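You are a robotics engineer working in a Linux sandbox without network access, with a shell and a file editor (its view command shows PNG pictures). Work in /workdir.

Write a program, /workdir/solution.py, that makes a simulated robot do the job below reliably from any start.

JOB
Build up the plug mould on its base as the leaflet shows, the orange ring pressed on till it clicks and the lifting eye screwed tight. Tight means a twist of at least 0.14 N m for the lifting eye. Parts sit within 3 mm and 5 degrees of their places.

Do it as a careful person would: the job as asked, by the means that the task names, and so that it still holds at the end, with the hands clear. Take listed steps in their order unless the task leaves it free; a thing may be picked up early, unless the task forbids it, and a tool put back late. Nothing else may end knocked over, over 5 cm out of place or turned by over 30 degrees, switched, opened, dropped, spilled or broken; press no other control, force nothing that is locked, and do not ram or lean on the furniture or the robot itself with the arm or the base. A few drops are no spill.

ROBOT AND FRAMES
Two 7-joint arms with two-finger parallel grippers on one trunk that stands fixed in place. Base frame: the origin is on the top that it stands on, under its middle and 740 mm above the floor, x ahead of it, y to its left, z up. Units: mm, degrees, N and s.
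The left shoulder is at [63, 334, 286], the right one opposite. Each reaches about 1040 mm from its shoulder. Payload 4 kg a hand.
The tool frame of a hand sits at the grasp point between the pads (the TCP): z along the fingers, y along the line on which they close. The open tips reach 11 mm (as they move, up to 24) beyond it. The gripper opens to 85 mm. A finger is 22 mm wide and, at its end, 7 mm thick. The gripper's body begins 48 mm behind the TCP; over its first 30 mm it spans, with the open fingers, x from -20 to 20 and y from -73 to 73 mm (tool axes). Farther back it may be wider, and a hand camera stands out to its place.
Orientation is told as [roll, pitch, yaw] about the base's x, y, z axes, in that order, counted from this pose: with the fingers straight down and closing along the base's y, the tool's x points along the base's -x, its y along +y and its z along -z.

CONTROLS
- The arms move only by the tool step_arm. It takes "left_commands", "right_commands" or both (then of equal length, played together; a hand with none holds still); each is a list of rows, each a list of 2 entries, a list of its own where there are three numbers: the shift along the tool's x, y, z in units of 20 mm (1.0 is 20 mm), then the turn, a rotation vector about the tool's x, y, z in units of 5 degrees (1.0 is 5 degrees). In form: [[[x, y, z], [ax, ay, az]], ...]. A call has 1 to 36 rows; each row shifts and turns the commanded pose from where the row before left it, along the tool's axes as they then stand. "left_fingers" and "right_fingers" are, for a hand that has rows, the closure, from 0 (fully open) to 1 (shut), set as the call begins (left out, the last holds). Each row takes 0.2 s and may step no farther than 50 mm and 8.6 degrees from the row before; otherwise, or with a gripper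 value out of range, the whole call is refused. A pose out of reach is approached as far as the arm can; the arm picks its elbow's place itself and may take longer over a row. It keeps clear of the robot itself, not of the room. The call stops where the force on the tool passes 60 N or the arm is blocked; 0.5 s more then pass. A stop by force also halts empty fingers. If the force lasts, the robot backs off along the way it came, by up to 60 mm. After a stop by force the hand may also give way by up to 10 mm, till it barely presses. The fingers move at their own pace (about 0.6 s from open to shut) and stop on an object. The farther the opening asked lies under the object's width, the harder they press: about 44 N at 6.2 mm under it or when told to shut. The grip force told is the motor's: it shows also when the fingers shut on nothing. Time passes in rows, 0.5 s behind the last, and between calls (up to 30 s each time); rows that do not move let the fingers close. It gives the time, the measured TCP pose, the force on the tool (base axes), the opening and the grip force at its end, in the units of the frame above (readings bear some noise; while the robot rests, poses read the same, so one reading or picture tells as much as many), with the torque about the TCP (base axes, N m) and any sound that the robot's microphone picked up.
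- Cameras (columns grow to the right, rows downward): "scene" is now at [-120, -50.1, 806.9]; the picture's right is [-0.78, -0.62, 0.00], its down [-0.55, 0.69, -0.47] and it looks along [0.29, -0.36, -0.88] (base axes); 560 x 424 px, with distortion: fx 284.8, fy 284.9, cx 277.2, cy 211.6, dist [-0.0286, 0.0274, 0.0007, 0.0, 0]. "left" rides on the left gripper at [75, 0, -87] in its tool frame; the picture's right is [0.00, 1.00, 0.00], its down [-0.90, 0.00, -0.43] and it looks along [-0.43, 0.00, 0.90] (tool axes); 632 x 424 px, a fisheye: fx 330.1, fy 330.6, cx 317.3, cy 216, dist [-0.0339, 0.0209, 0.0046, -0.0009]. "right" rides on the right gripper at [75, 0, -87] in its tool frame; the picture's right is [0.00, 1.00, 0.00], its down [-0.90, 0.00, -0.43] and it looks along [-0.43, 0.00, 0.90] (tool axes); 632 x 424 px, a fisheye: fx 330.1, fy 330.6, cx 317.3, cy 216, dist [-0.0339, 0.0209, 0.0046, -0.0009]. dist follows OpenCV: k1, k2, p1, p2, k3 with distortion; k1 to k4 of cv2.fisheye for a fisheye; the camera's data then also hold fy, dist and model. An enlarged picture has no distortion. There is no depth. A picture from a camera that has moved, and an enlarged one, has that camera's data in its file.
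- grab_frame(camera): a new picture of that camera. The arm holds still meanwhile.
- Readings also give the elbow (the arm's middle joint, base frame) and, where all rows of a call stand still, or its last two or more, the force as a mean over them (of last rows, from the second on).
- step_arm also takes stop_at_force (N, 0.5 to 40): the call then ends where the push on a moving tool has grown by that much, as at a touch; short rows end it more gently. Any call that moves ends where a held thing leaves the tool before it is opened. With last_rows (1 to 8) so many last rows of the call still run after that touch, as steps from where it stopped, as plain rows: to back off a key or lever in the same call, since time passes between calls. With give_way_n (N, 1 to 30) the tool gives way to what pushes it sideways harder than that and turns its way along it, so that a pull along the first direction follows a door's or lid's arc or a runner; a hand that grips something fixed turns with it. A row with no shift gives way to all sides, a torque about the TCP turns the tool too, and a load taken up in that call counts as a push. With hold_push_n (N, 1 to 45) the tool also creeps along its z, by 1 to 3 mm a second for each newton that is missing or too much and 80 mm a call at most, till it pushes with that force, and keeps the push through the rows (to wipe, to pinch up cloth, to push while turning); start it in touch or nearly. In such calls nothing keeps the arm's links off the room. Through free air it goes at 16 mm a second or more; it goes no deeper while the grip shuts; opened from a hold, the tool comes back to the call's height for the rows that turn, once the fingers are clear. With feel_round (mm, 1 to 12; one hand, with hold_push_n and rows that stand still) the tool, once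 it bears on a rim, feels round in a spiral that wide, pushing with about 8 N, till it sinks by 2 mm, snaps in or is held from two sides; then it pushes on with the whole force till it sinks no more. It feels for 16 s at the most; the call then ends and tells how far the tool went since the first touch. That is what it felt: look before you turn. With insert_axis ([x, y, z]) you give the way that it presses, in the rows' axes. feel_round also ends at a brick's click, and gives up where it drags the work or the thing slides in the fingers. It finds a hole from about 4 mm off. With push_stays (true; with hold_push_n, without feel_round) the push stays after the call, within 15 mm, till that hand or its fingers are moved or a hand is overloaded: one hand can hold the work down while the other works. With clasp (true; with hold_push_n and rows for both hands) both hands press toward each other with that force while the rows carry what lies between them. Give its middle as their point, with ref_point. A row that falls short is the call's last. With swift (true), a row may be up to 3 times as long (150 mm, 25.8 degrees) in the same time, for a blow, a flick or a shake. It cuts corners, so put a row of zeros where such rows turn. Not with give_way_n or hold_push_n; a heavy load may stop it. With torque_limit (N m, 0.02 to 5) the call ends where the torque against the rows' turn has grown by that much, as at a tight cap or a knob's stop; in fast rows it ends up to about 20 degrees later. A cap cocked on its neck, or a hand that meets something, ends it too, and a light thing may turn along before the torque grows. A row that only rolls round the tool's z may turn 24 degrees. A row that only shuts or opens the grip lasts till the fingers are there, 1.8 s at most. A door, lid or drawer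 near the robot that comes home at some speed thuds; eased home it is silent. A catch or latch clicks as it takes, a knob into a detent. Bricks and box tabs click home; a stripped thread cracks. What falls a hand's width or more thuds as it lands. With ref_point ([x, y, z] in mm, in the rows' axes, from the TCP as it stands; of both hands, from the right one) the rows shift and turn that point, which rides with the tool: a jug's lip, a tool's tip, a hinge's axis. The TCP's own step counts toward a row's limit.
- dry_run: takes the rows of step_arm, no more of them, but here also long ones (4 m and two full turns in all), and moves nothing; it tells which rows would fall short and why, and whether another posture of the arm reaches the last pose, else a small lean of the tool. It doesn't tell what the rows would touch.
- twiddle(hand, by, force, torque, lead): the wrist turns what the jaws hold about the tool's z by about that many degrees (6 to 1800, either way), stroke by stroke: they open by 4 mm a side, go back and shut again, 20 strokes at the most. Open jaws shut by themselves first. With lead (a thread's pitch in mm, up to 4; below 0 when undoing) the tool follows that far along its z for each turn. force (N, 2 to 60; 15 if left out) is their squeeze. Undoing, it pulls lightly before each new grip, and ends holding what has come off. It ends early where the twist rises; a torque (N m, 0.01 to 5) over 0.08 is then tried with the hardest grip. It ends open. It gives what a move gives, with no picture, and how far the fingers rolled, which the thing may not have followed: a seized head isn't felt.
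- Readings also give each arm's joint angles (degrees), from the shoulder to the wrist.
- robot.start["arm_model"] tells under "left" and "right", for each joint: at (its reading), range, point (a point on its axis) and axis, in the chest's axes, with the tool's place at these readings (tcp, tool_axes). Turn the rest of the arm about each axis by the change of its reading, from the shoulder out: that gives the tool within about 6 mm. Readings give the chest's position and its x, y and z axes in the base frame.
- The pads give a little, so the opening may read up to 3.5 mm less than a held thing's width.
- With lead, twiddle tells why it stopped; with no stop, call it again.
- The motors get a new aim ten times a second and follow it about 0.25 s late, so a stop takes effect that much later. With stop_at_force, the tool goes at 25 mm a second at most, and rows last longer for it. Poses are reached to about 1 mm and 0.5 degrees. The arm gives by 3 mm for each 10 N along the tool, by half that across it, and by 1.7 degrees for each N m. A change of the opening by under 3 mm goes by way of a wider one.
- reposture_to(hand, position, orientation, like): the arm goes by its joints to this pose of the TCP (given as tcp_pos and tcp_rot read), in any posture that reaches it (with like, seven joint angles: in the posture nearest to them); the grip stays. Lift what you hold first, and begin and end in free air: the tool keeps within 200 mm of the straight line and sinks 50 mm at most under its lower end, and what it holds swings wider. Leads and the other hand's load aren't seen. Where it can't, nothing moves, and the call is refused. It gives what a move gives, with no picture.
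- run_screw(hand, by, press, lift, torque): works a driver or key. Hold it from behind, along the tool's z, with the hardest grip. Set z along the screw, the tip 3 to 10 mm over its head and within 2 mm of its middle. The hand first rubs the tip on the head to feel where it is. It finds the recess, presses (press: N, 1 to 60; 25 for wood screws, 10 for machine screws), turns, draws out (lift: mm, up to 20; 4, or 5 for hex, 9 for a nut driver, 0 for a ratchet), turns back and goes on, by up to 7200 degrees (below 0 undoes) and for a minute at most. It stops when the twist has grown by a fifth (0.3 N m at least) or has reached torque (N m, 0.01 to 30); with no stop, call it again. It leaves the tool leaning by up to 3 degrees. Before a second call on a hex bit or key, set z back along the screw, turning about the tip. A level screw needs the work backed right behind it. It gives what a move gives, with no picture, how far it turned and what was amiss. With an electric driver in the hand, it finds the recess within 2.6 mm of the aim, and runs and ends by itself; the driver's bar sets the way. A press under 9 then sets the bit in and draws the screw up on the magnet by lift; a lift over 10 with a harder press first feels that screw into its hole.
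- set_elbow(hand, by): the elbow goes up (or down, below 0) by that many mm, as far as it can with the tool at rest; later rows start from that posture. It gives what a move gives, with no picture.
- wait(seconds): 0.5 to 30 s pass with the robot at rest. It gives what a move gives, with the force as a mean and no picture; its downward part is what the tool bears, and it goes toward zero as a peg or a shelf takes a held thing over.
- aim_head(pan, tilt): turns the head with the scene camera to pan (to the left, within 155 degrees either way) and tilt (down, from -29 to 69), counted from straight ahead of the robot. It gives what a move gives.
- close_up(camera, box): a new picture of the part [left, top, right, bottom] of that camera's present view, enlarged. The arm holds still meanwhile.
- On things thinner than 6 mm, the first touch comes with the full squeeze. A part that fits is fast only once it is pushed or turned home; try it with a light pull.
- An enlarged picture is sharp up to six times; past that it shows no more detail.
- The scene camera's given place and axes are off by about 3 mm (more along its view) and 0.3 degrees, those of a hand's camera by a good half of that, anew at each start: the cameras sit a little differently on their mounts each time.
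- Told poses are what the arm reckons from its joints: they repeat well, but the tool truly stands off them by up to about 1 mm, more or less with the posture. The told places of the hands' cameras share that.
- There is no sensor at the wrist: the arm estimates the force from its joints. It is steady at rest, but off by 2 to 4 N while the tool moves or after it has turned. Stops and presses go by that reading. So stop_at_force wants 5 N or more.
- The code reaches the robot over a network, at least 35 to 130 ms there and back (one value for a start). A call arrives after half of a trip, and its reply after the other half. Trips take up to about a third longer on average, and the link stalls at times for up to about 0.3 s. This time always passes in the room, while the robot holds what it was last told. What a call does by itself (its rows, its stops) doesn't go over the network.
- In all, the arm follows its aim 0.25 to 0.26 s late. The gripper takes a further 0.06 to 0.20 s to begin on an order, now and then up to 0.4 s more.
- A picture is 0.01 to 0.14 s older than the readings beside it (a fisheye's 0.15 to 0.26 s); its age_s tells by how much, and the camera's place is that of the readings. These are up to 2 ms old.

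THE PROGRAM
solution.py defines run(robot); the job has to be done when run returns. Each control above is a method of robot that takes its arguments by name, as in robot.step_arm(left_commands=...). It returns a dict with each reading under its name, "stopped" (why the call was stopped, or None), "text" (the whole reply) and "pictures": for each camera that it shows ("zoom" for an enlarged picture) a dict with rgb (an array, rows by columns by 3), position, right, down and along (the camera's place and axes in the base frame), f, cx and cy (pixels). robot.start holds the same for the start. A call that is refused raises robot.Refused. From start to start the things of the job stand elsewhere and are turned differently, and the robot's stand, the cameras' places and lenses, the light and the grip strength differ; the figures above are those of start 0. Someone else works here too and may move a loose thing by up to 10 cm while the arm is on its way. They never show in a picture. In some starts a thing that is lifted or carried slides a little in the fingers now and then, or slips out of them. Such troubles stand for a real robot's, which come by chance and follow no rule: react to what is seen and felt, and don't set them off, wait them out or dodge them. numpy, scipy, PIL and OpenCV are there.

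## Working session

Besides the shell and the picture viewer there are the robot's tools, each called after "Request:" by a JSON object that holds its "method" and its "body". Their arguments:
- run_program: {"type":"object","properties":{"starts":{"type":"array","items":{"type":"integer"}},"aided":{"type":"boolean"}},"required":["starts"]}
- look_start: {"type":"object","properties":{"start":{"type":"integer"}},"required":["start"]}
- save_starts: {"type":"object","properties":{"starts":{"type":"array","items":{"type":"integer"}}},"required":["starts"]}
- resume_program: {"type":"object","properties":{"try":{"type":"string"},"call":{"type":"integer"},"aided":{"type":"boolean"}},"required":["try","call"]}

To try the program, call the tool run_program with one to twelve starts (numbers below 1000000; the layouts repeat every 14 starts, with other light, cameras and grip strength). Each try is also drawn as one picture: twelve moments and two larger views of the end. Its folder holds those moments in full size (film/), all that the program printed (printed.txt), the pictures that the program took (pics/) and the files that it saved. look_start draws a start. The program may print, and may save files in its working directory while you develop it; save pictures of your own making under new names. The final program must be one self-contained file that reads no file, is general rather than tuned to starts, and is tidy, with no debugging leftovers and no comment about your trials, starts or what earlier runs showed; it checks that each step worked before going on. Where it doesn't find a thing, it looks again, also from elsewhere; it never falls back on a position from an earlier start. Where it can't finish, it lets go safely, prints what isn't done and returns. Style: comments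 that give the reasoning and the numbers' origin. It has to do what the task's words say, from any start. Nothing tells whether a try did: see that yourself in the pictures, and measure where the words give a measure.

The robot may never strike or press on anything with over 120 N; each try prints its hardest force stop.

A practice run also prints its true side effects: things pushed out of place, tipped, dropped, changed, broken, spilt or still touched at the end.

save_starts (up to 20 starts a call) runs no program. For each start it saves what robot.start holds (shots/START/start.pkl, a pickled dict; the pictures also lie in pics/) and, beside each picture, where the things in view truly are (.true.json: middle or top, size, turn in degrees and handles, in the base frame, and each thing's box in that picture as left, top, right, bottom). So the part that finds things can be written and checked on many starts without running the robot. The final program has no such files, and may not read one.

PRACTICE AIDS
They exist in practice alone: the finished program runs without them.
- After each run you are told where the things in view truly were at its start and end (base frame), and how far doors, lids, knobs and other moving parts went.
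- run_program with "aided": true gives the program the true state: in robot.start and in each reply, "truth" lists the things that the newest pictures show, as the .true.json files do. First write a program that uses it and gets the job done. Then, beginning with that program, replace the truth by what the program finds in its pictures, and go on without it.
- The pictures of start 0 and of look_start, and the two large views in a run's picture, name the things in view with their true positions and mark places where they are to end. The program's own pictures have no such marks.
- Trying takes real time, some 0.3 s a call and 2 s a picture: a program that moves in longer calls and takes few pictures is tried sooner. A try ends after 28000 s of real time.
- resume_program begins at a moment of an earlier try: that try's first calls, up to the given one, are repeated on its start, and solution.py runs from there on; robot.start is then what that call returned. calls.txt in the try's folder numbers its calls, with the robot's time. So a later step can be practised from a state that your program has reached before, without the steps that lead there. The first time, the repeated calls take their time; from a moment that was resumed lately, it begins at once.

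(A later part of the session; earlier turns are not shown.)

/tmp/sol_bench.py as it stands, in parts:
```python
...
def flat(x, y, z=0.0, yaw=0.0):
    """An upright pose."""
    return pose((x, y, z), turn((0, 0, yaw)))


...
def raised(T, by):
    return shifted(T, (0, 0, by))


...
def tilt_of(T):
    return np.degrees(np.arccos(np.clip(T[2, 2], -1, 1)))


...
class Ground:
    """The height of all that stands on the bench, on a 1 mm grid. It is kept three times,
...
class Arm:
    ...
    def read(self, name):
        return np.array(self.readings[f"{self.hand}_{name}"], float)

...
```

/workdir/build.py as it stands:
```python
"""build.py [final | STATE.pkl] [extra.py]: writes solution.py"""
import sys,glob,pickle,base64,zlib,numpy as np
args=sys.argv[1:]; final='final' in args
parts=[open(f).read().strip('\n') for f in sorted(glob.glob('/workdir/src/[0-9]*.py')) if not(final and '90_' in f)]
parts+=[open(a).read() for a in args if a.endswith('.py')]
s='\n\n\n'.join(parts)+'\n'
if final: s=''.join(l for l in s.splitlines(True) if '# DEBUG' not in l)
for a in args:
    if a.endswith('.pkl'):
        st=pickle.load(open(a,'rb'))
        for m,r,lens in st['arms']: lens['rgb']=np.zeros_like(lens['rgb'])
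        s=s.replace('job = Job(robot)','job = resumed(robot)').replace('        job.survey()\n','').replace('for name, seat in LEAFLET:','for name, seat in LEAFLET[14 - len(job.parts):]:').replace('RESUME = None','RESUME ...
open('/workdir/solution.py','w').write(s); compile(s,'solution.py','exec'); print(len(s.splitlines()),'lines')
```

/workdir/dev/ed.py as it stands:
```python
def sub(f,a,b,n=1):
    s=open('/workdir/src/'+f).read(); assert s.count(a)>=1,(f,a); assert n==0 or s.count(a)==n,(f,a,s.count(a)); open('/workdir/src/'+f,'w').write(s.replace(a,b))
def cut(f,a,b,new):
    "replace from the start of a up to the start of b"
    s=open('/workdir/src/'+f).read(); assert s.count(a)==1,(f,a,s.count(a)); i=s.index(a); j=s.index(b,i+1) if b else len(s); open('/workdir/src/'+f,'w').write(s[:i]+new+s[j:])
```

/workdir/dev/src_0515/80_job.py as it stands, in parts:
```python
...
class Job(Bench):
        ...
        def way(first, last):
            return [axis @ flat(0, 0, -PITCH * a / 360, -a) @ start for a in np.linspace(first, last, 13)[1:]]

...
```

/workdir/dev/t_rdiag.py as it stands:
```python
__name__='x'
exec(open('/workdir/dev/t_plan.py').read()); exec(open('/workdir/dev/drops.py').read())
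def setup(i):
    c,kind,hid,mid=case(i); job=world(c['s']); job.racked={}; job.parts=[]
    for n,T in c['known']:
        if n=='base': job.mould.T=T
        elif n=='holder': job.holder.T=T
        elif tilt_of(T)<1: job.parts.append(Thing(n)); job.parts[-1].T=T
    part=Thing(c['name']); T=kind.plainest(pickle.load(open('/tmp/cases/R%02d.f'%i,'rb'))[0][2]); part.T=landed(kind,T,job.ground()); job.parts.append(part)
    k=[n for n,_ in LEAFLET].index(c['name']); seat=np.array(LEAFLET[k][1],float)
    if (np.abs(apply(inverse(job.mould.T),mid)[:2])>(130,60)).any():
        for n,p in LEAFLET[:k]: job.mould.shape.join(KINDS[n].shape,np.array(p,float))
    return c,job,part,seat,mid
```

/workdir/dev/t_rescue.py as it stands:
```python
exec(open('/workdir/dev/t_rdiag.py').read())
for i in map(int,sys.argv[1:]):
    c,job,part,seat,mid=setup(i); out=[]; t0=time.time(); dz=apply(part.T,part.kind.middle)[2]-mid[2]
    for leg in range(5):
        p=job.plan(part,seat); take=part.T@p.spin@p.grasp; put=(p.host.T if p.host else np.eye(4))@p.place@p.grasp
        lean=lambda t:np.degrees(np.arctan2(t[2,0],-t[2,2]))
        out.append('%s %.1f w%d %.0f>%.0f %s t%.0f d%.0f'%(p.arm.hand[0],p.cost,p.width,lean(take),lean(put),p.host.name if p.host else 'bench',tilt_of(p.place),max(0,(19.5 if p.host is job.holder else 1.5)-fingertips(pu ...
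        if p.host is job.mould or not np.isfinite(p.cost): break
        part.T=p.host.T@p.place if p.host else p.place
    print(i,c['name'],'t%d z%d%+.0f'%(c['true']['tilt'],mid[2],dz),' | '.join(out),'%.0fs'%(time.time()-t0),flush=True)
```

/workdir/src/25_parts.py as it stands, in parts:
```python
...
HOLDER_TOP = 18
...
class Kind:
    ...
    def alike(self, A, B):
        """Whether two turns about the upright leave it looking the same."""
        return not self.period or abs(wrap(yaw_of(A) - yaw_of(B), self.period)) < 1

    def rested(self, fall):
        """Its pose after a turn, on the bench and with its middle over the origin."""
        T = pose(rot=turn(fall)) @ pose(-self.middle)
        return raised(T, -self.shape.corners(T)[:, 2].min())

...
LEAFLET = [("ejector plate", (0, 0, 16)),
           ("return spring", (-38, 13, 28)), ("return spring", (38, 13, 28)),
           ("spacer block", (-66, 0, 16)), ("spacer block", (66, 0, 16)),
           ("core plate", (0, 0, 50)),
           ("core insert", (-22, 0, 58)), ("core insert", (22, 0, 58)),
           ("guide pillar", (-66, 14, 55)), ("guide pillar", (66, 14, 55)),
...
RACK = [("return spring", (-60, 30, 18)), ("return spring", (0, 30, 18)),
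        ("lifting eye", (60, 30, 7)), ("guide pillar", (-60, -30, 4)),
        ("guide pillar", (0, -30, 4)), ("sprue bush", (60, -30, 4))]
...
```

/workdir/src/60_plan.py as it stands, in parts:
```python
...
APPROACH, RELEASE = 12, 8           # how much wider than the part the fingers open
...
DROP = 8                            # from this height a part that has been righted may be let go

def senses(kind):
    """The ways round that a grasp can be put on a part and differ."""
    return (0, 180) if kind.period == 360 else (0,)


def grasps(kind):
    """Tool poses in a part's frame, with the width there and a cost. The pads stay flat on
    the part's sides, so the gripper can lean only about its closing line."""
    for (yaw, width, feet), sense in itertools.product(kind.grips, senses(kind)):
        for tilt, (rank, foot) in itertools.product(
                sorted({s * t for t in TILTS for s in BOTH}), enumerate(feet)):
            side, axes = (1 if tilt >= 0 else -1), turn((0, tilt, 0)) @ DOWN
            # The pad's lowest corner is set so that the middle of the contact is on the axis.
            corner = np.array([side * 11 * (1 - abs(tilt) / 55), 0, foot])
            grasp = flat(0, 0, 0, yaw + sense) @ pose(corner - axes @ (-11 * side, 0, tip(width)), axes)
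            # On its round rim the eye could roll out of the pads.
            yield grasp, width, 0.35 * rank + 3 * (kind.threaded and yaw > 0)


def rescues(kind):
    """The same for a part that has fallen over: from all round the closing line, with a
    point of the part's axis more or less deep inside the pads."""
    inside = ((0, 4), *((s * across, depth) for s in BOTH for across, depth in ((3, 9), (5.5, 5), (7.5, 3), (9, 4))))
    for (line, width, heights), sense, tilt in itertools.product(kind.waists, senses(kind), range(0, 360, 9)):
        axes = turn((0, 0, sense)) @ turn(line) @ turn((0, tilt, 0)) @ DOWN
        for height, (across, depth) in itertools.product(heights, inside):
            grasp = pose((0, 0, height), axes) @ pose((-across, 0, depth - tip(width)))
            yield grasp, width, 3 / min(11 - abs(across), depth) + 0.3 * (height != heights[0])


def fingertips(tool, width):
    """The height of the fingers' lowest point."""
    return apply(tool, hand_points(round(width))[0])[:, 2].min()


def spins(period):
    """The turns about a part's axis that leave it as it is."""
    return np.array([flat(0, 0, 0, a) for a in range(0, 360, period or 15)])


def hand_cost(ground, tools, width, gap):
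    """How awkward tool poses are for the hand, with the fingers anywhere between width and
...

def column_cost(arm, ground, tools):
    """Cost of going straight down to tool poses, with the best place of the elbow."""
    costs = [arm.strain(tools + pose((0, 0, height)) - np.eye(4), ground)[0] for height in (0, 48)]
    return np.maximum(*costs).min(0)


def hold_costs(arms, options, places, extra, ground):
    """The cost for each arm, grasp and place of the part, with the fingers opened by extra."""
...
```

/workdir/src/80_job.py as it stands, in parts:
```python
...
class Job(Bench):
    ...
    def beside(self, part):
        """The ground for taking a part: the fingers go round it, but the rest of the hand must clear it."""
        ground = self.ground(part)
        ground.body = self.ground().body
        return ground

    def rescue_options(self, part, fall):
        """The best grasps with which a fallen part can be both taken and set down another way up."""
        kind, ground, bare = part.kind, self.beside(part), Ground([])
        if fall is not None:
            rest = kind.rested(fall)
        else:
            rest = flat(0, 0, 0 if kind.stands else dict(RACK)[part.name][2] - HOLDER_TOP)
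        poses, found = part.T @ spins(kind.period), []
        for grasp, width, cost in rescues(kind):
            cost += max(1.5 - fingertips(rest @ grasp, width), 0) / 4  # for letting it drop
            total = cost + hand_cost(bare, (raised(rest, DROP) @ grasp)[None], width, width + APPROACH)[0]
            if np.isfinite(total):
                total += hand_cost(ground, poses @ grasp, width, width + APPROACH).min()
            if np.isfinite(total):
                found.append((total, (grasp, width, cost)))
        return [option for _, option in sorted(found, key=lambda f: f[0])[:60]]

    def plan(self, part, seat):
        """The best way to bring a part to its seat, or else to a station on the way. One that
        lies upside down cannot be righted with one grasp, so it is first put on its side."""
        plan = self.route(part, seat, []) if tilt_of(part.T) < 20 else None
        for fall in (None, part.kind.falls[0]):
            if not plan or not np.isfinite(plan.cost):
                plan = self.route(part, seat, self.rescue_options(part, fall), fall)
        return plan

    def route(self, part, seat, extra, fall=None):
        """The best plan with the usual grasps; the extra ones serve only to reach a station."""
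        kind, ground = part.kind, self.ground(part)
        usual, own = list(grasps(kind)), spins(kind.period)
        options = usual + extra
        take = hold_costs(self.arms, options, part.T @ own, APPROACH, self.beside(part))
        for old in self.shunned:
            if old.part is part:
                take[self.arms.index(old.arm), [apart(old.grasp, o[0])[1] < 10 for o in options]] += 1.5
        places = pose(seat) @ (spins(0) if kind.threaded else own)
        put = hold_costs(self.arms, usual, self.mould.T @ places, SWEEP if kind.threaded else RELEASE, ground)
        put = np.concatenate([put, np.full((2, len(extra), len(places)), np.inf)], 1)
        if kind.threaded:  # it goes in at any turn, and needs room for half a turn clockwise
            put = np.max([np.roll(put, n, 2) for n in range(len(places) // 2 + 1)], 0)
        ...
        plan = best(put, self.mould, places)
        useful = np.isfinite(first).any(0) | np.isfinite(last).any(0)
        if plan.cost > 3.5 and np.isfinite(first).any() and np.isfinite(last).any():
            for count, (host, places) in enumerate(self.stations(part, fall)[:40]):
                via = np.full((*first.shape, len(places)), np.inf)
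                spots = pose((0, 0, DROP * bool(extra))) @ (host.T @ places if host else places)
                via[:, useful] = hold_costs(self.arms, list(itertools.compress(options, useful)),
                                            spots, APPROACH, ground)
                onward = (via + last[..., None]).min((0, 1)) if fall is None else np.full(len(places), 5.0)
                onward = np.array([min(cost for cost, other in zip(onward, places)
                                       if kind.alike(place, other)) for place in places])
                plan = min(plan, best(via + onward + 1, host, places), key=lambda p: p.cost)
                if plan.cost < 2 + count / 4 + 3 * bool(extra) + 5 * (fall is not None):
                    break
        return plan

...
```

```bash
cd /workdir && cat > /tmp/e3.py <<'E'
exec(open('/workdir/dev/ed.py').read())
f='60_plan.py'
cut(f,'def senses(kind):','def grasps(kind):','')
sub(f,'''    for (yaw, width, feet), sense in itertools.product(kind.grips, senses(kind)):''','''    for (yaw, width, feet), sense in itertools.product(kind.grips, (0, 180) if kind.period == 360 else (0,)):''')
sub(f,"itertools.product(kind.waists, senses(kind), range(0, 360, 9))","itertools.product(kind.waists, (0, 180), range(0, 360, 9))")
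sub(f,'''def column_cost(arm''','''def righting(kind, poses, ground, rest):
    """The best grasps with which a part can be both taken in one of its poses and set down
    in the pose rest."""
    bare, found = Ground([]), []
    for grasp, width, cost in rescues(kind):
        cost += max(1.5 - fingertips(rest @ grasp, width), 0) / 4  # for letting it drop
        total = cost + hand_cost(bare, (raised(rest, DROP) @ grasp)[None], width, width + APPROACH)[0]
        if np.isfinite(total):
            total += hand_cost(ground, poses @ grasp, width, width + APPROACH).min()
        if np.isfinite(total):
            found.append((total, (grasp, width, cost)))
    return [option for _, option in sorted(found, key=lambda f: f[0])[:80]]


def column_cost(arm''')
f='80_job.py'
cut(f,'    def rescue_options(self','    def route(self','''    def plan(self, part, seat):
        """The best way to bring a part to its seat, or else to a station on the way. One that
        cannot be righted with one grasp is first put on its side, or at least into the open."""
        kind = part.kind
        plan = self.route(part, seat) if tilt_of(part.T) < 20 else None
        rests = [flat(0, 0, 0 if kind.stands else dict(RACK)[part.name][2] - HOLDER_TOP)]
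        for fall in (None, *kind.falls):
            if plan and np.isfinite(plan.cost):
                break
            later = []
            if fall is not None:
                rests.append(kind.rested(fall))
                for rest in rests[:-1]:
                    later = later or righting(kind, rests[-1][None], Ground([]), rest)[:16]
            extra = righting(kind, part.T @ spins(kind.period), self.beside(part), rests[-1])
            if fall is None or later:
                plan = self.route(part, seat, extra, fall, later)
        return plan

''')
sub(f,'''    def route(self, part, seat, extra, fall=None):
        """The best plan with the usual grasps; the extra ones serve only to reach a station."""
        kind, ground = part.kind, self.ground(part)
        usual, own = list(grasps(kind)), spins(kind.period)
        options = usual + extra
''','''    def route(self, part, seat, extra=(), fall=None, later=()):
        """The best plan with the usual grasps; the extra ones serve only to reach a station.
        If the part is to lie there after a fall, one of the later grasps must reach it."""
        kind, ground = part.kind, self.ground(part)
        usual, own = list(grasps(kind)), spins(kind.period)
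        options = [*usual, *extra]
''')
sub(f,'''                onward = (via + last[..., None]).min((0, 1)) if fall is None else np.full(len(places), 5.0)
                onward = np.array([min(cost for cost, other in zip(onward, places)
                                       if kind.alike(place, other)) for place in places])
''','''                if later:
                    onward = hold_costs(self.arms, later, places, APPROACH, ground).min((0, 1))
                else:
                    onward = (via + last[..., None]).min((0, 1))
                    onward = np.array([min(cost for cost, other in zip(onward, places)
                                           if kind.alike(place, other)) for place in places])
''')
sub(f,"+ 3 * bool(extra) + 5 * (fall is not None):","+ 3 * bool(extra):")
E
python3 /tmp/e3.py && python3 build.py && python3 - <<'E'
s=open('/workdir/dev/t_rdiag.py').read()
s=s.replace("        elif tilt_of(T)<1:","        elif tilt_of(T)<1 and [m for m,_ in LEAFLET].index(n)>=[m for m,_ in LEAFLET].index(c['name']):")
open('/workdir/dev/t_rdiag.py','w').write(s)
E
ulimit -v 1800000; (timeout 550 python3 dev/t_rescue.py 0 2 5 10 14 15 25 30 44 66 82 > /tmp/o1.txt 2>&1 & timeout 550 python3 dev/t_rescue.py  47 62 7 27 36 39 40 61 54 77 > /tmp/o2.txt 2>&1; wait); cat /tmp/o1.txt /tmp/o2.txt
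```

```text
2389 lines
0 lifting eye t101 z8-0 l inf w8 146>-44 base t0 d0 2s
2 return spring t90 z25+0 l 2.7 w22 -0>-0 bench t90 d0 | r 7.6 w15 -45>45 bench t0 d0 | l 1.8 w15 30>30 base t0 d0 6s
5 guide pillar t90 z6+0 l 2.8 w34 -0>-0 bench t90 d0 | r 6.2 w12 63>-27 holder t0 d0 | l 0.5 w12 23>23 base t0 d0 6s
10 guide pillar t90 z6+0 l inf w12 46>-44 base t0 d0 3s
14 sprue bush t180 z17+0 l 6.6 w22 63>-41 bench t76 d4 | l 2.0 w22 -32>44 base t0 d0 5s
15 core insert t180 z11+0 l inf w16 136>-44 base t0 d0 6s
25 guide pillar t90 z22+0 l inf w12 46>-44 base t0 d0 3s
30 return spring t90 z25+0 l inf w15 46>-44 base t0 d0 3s
44 sprue bush t180 z17+0 l 9.1 w22 -45>59 bench t76 d7 | l 3.7 w22 -13>63 holder t0 d0 | l 0.0 w22 0>0 base t0 d0 7s
66 return spring t90 z7+0 l 3.7 w15 9>9 bench t90 d0 | l 5.5 w15 -27>63 bench t0 d2 | l 0.1 w15 8>8 base t0 d0 7s
82 guide pillar t90 z6+0 l inf w12 46>-44 base t0 d0 3s
47 guide pillar t90 z6+0 l inf w12 46>-44 base t0 d0 3s
62 return spring t90 z7+0 l inf w15 46>-44 base t0 d0 3s
7 core insert t108 z10+1 r 8.6 w24 -45>63 bench t0 d6 | l 0.3 w16 16>16 base t0 d0 3s
27 lifting eye t101 z8+0 l 3.6 w33 2>2 bench t101 d0 | l 6.4 w33 -29>72 holder t0 d0 | l 1.5 w8 0>0 base t0 d0 5s
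36 lifting eye t131 z18-0 l inf w8 110>-44 base t0 d0 2s
39 core insert t108 z10+1 r 4.8 w24 -0>-0 bench t108 d0 | r 8.5 w24 -45>63 bench t0 d6 | r 0.0 w16 0>0 base t0 d0 7s
40 guide pillar t90 z6+0 r 6.9 w12 -27>63 holder t0 d5 | r 0.1 w12 8>8 base t0 d0 2s
61 guide pillar t90 z6+0 r 2.6 w12 -0>0 bench t90 d0 | r 6.9 w12 -36>54 holder t0 d4 | r 0.3 w12 -8>-8 base t0 d0 6s
54 ejector plate t115 z15+0 r 6.9 w49 -43>72 bench t0 d0 | l 0.8 w52 0>0 base t0 d0 2s
77 lifting eye t101 z8+0 l 4.0 w33 2>2 bench t101 d0 | l 5.6 w33 -29>72 holder t0 d0 | l 0.3 w8 0>0 base t0 d0 5s
```

```bash
cd /workdir && cp -r src dev/src_0600 && ulimit -v 1800000; (timeout 550 python3 dev/t_plan.py 0 1 2 3 4 5 6 > /tmp/o1.txt 2>&1 & timeout 550 python3 dev/t_plan.py 7 8 9 10 11 12 13 > /tmp/o2.txt 2>&1; wait); cat /tmp/o1.txt /tmp/o2.txt | sed 's/>><[^>]*>/>>/g'
```

```text
0 ejec:r-23/2.0 spri:l+30/1.8 spri:r-30/3.3 bloc:r-16/0.6 bloc:l+0/0.4 core:r-23/1.5 inse:l+16/0.3 inse:l+16/0.2 pill:l+23/0.5 pill:l-8/0.1 cavi:r-23/1.3 bush:l+16/0.3 ring:l+16/0.3 eye:l+0/1.4w8 10s
1 ejec:r-23/2.0 spri:l+30/1.8 spri:r-30/3.1 bloc:r-16/0.6 bloc:l+0/0.4 core:r+8/2.7>> core:r-23/1.5 inse:l+16/0.3 inse:l+16/0.2 pill:l+23/0.5 pill:l-8/0.1 cavi:r-23/1.3 bush:l+16/0.3 ring:l+16/0.3 eye:l+0/1.4w8 11s
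2 ejec:r+30/2.2 spri:l+30/1.8 spri:l+0/2.0 bloc:r-16/0.6 bloc:l+8/0.4 core:r+23/2.2 inse:l+16/0.3 inse:l+16/0.2 pill:l+23/0.5 pill:l-8/0.3 cavi:r-23/1.3 bush:l+16/0.3 ring:l+16/0.3 eye:l+0/1.7w8 10s
3 ejec:r+30/2.4 spri:l+30/1.7 spri:l+8/0.2 bloc:l+16/0.2 bloc:l+0/0.0 core:r-16/1.3 inse:l+8/0.1 inse:l+8/0.1 pill:l+16/0.2 pill:l+0/0.0 cavi:r-16/1.0 bush:l+8/0.1 ring:l+8/0.1 eye:l+0/0.1w8 11s
4 ejec:r+30/2.4 spri:l+30/1.8 spri:r-30/3.0 bloc:r-16/0.6 bloc:l+0/0.4 core:r+23/1.8 inse:l+16/0.3 inse:l+16/0.2 pill:l+23/0.5 pill:l-8/0.1 cavi:r-23/1.3 bush:l+16/0.3 ring:l+16/0.3 eye:l+0/1.4w8 10s
5 ejec:l+37/1.7 spri:l+30/1.7 spri:l-8/0.7 bloc:l+16/0.2 bloc:l+0/0.0 core:r+16/2.2 inse:l+8/0.1 inse:l+8/0.1 pill:l+16/0.2 pill:l+0/0.0 cavi:r-23/2.2 bush:l+8/0.1 ring:l+8/0.1 eye:l+0/0.5w8 10s
6 ejec:r+0/0.5 spri:r-8/0.3 spri:l+23/0.5 bloc:r+0/0.0 bloc:r+0/0.0 core:r+0/0.0 inse:r+8/0.1 inse:r-8/0.1 pill:r+8/0.1 pill:r-8/0.2 cavi:r+0/0.0 bush:r-8/0.3 ring:r+8/0.1 eye:r-16/1.1w8 10s
7 ejec:r+30/2.5 spri:l+30/2.5 spri:r-30/3.7 bloc:r-16/0.6 bloc:l+0/0.4 core:r+23/2.3 inse:l+16/0.3 inse:l-8/0.4 pill:l+23/0.5 pill:l-16/1.4 cavi:r-23/1.3 bush:l+16/0.3 ring:l+16/0.3 eye:l+0/1.8w8 11s
8 ejec:l+37/1.8 spri:l-8/1.1 spri:l-16/1.4 bloc:l+8/0.3 bloc:l+0/0.0 core:r+8/2.3>> core:l+23/0.5 inse:l+0/0.0 inse:l+0/0.0 pill:l+16/0.3 pill:l-8/0.3 cavi:r-23/4.0>> cavi:l+30/1.6 bush:l+0/0.0 ring:l-8/0.1 eye:l+0/0.5w8 13s
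9 ejec:r+0/0.5 spri:r+8/0.2 spri:l+23/0.5 bloc:r+0/0.0 bloc:r+0/0.0 core:r+0/0.0 inse:r+8/0.1 inse:r+8/0.1 pill:r+8/0.1 pill:r-8/0.1 cavi:r+0/0.0 bush:r-8/0.3 ring:r+0/0.0 eye:r-16/0.5w8 10s
10 ejec:r-16/1.7 spri:l+8/0.2 spri:l+8/0.2 bloc:l+0/0.0 bloc:l+0/0.0 core:r-16/1.0 inse:l+0/0.0 inse:l+0/0.0 pill:l+0/0.0 pill:l+0/0.0 cavi:r+37/3.9 bush:l+8/0.1 ring:l+0/0.0 eye:l+44/4.2w8 12s
11 ejec:r+30/2.1 spri:l+30/2.1 spri:r-30/3.6 bloc:r-16/0.6 bloc:l+0/0.4 core:r-23/1.4 inse:l+16/0.3 inse:l+16/0.2 pill:l+23/0.5 pill:l-16/0.6 cavi:r-23/1.3 bush:l+16/0.3 ring:l+16/0.3 eye:l+0/1.5w8 11s
12 ejec:r+0/3.0>> ejec:r+30/2.0 spri:l+30/1.8 spri:l+0/2.0 bloc:r-16/0.6 bloc:l+0/0.4 core:r-23/1.5 inse:l+16/0.3 inse:l+16/0.2 pill:r-16/0.5 pill:l-8/0.1 cavi:r-23/1.3 bush:l+16/0.3 ring:l+16/0.3 eye:l+0/1.6w8 10s
13 ejec:r+8/3.0>> ejec:l+23/1.6 spri:l-8/1.2 spri:l-8/1.1 bloc:l+8/0.3 bloc:l+0/0.0 core:l+37/1.6 inse:l+0/0.0 inse:l+0/0.0 pill:l+16/0.3 pill:l-8/0.1 cavi:r-23/3.7>> cavi:l+30/1.6 bush:l+0/0.0 ring:l-8/0.4 eye:l-8/1.2w8 12s
```

```bash
cd /workdir && python3 -m pyflakes solution.py 2>&1 | head; python3 - <<'E'
import ast,builtins
src=open('/workdir/solution.py').read(); tree=ast.parse(src)
top={n.name for n in tree.body if isinstance(n,(ast.FunctionDef,ast.ClassDef))}
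stored={n.id for n in ast.walk(tree) if isinstance(n,ast.Name) and isinstance(n.ctx,ast.Store)}|{a.arg for n in ast.walk(tree) if isinstance(n,ast.arguments) for a in n.args+[x for x in (n.vararg,n.kwarg) if x]}|{n.name for n in ast.walk(tree) if isinstance(n,(ast.FunctionDef,ast.ClassDef,ast.ExceptHandler))}|{(a.asname or a.name) for n in ast.walk(tree) if isinstance(n,(ast.Import,ast.ImportFrom)) for a in n.names}
used={n.id for n in ast.walk(tree) if isinstance(n,ast.Name) and isinstance(n.ctx,ast.Load)}
attrs={n.attr for n in ast.walk(tree) if isinstance(n,ast.Attribute)}
print('undefined',used-stored-set(dir(builtins))); print('unused',{n.name for n in ast.walk(tree) if isinstance(n,ast.FunctionDef)}-used-attrs)
E
```

```text
python3.13: No module named pyflakes
undefined {'force'}
unused {'resumed'}
```

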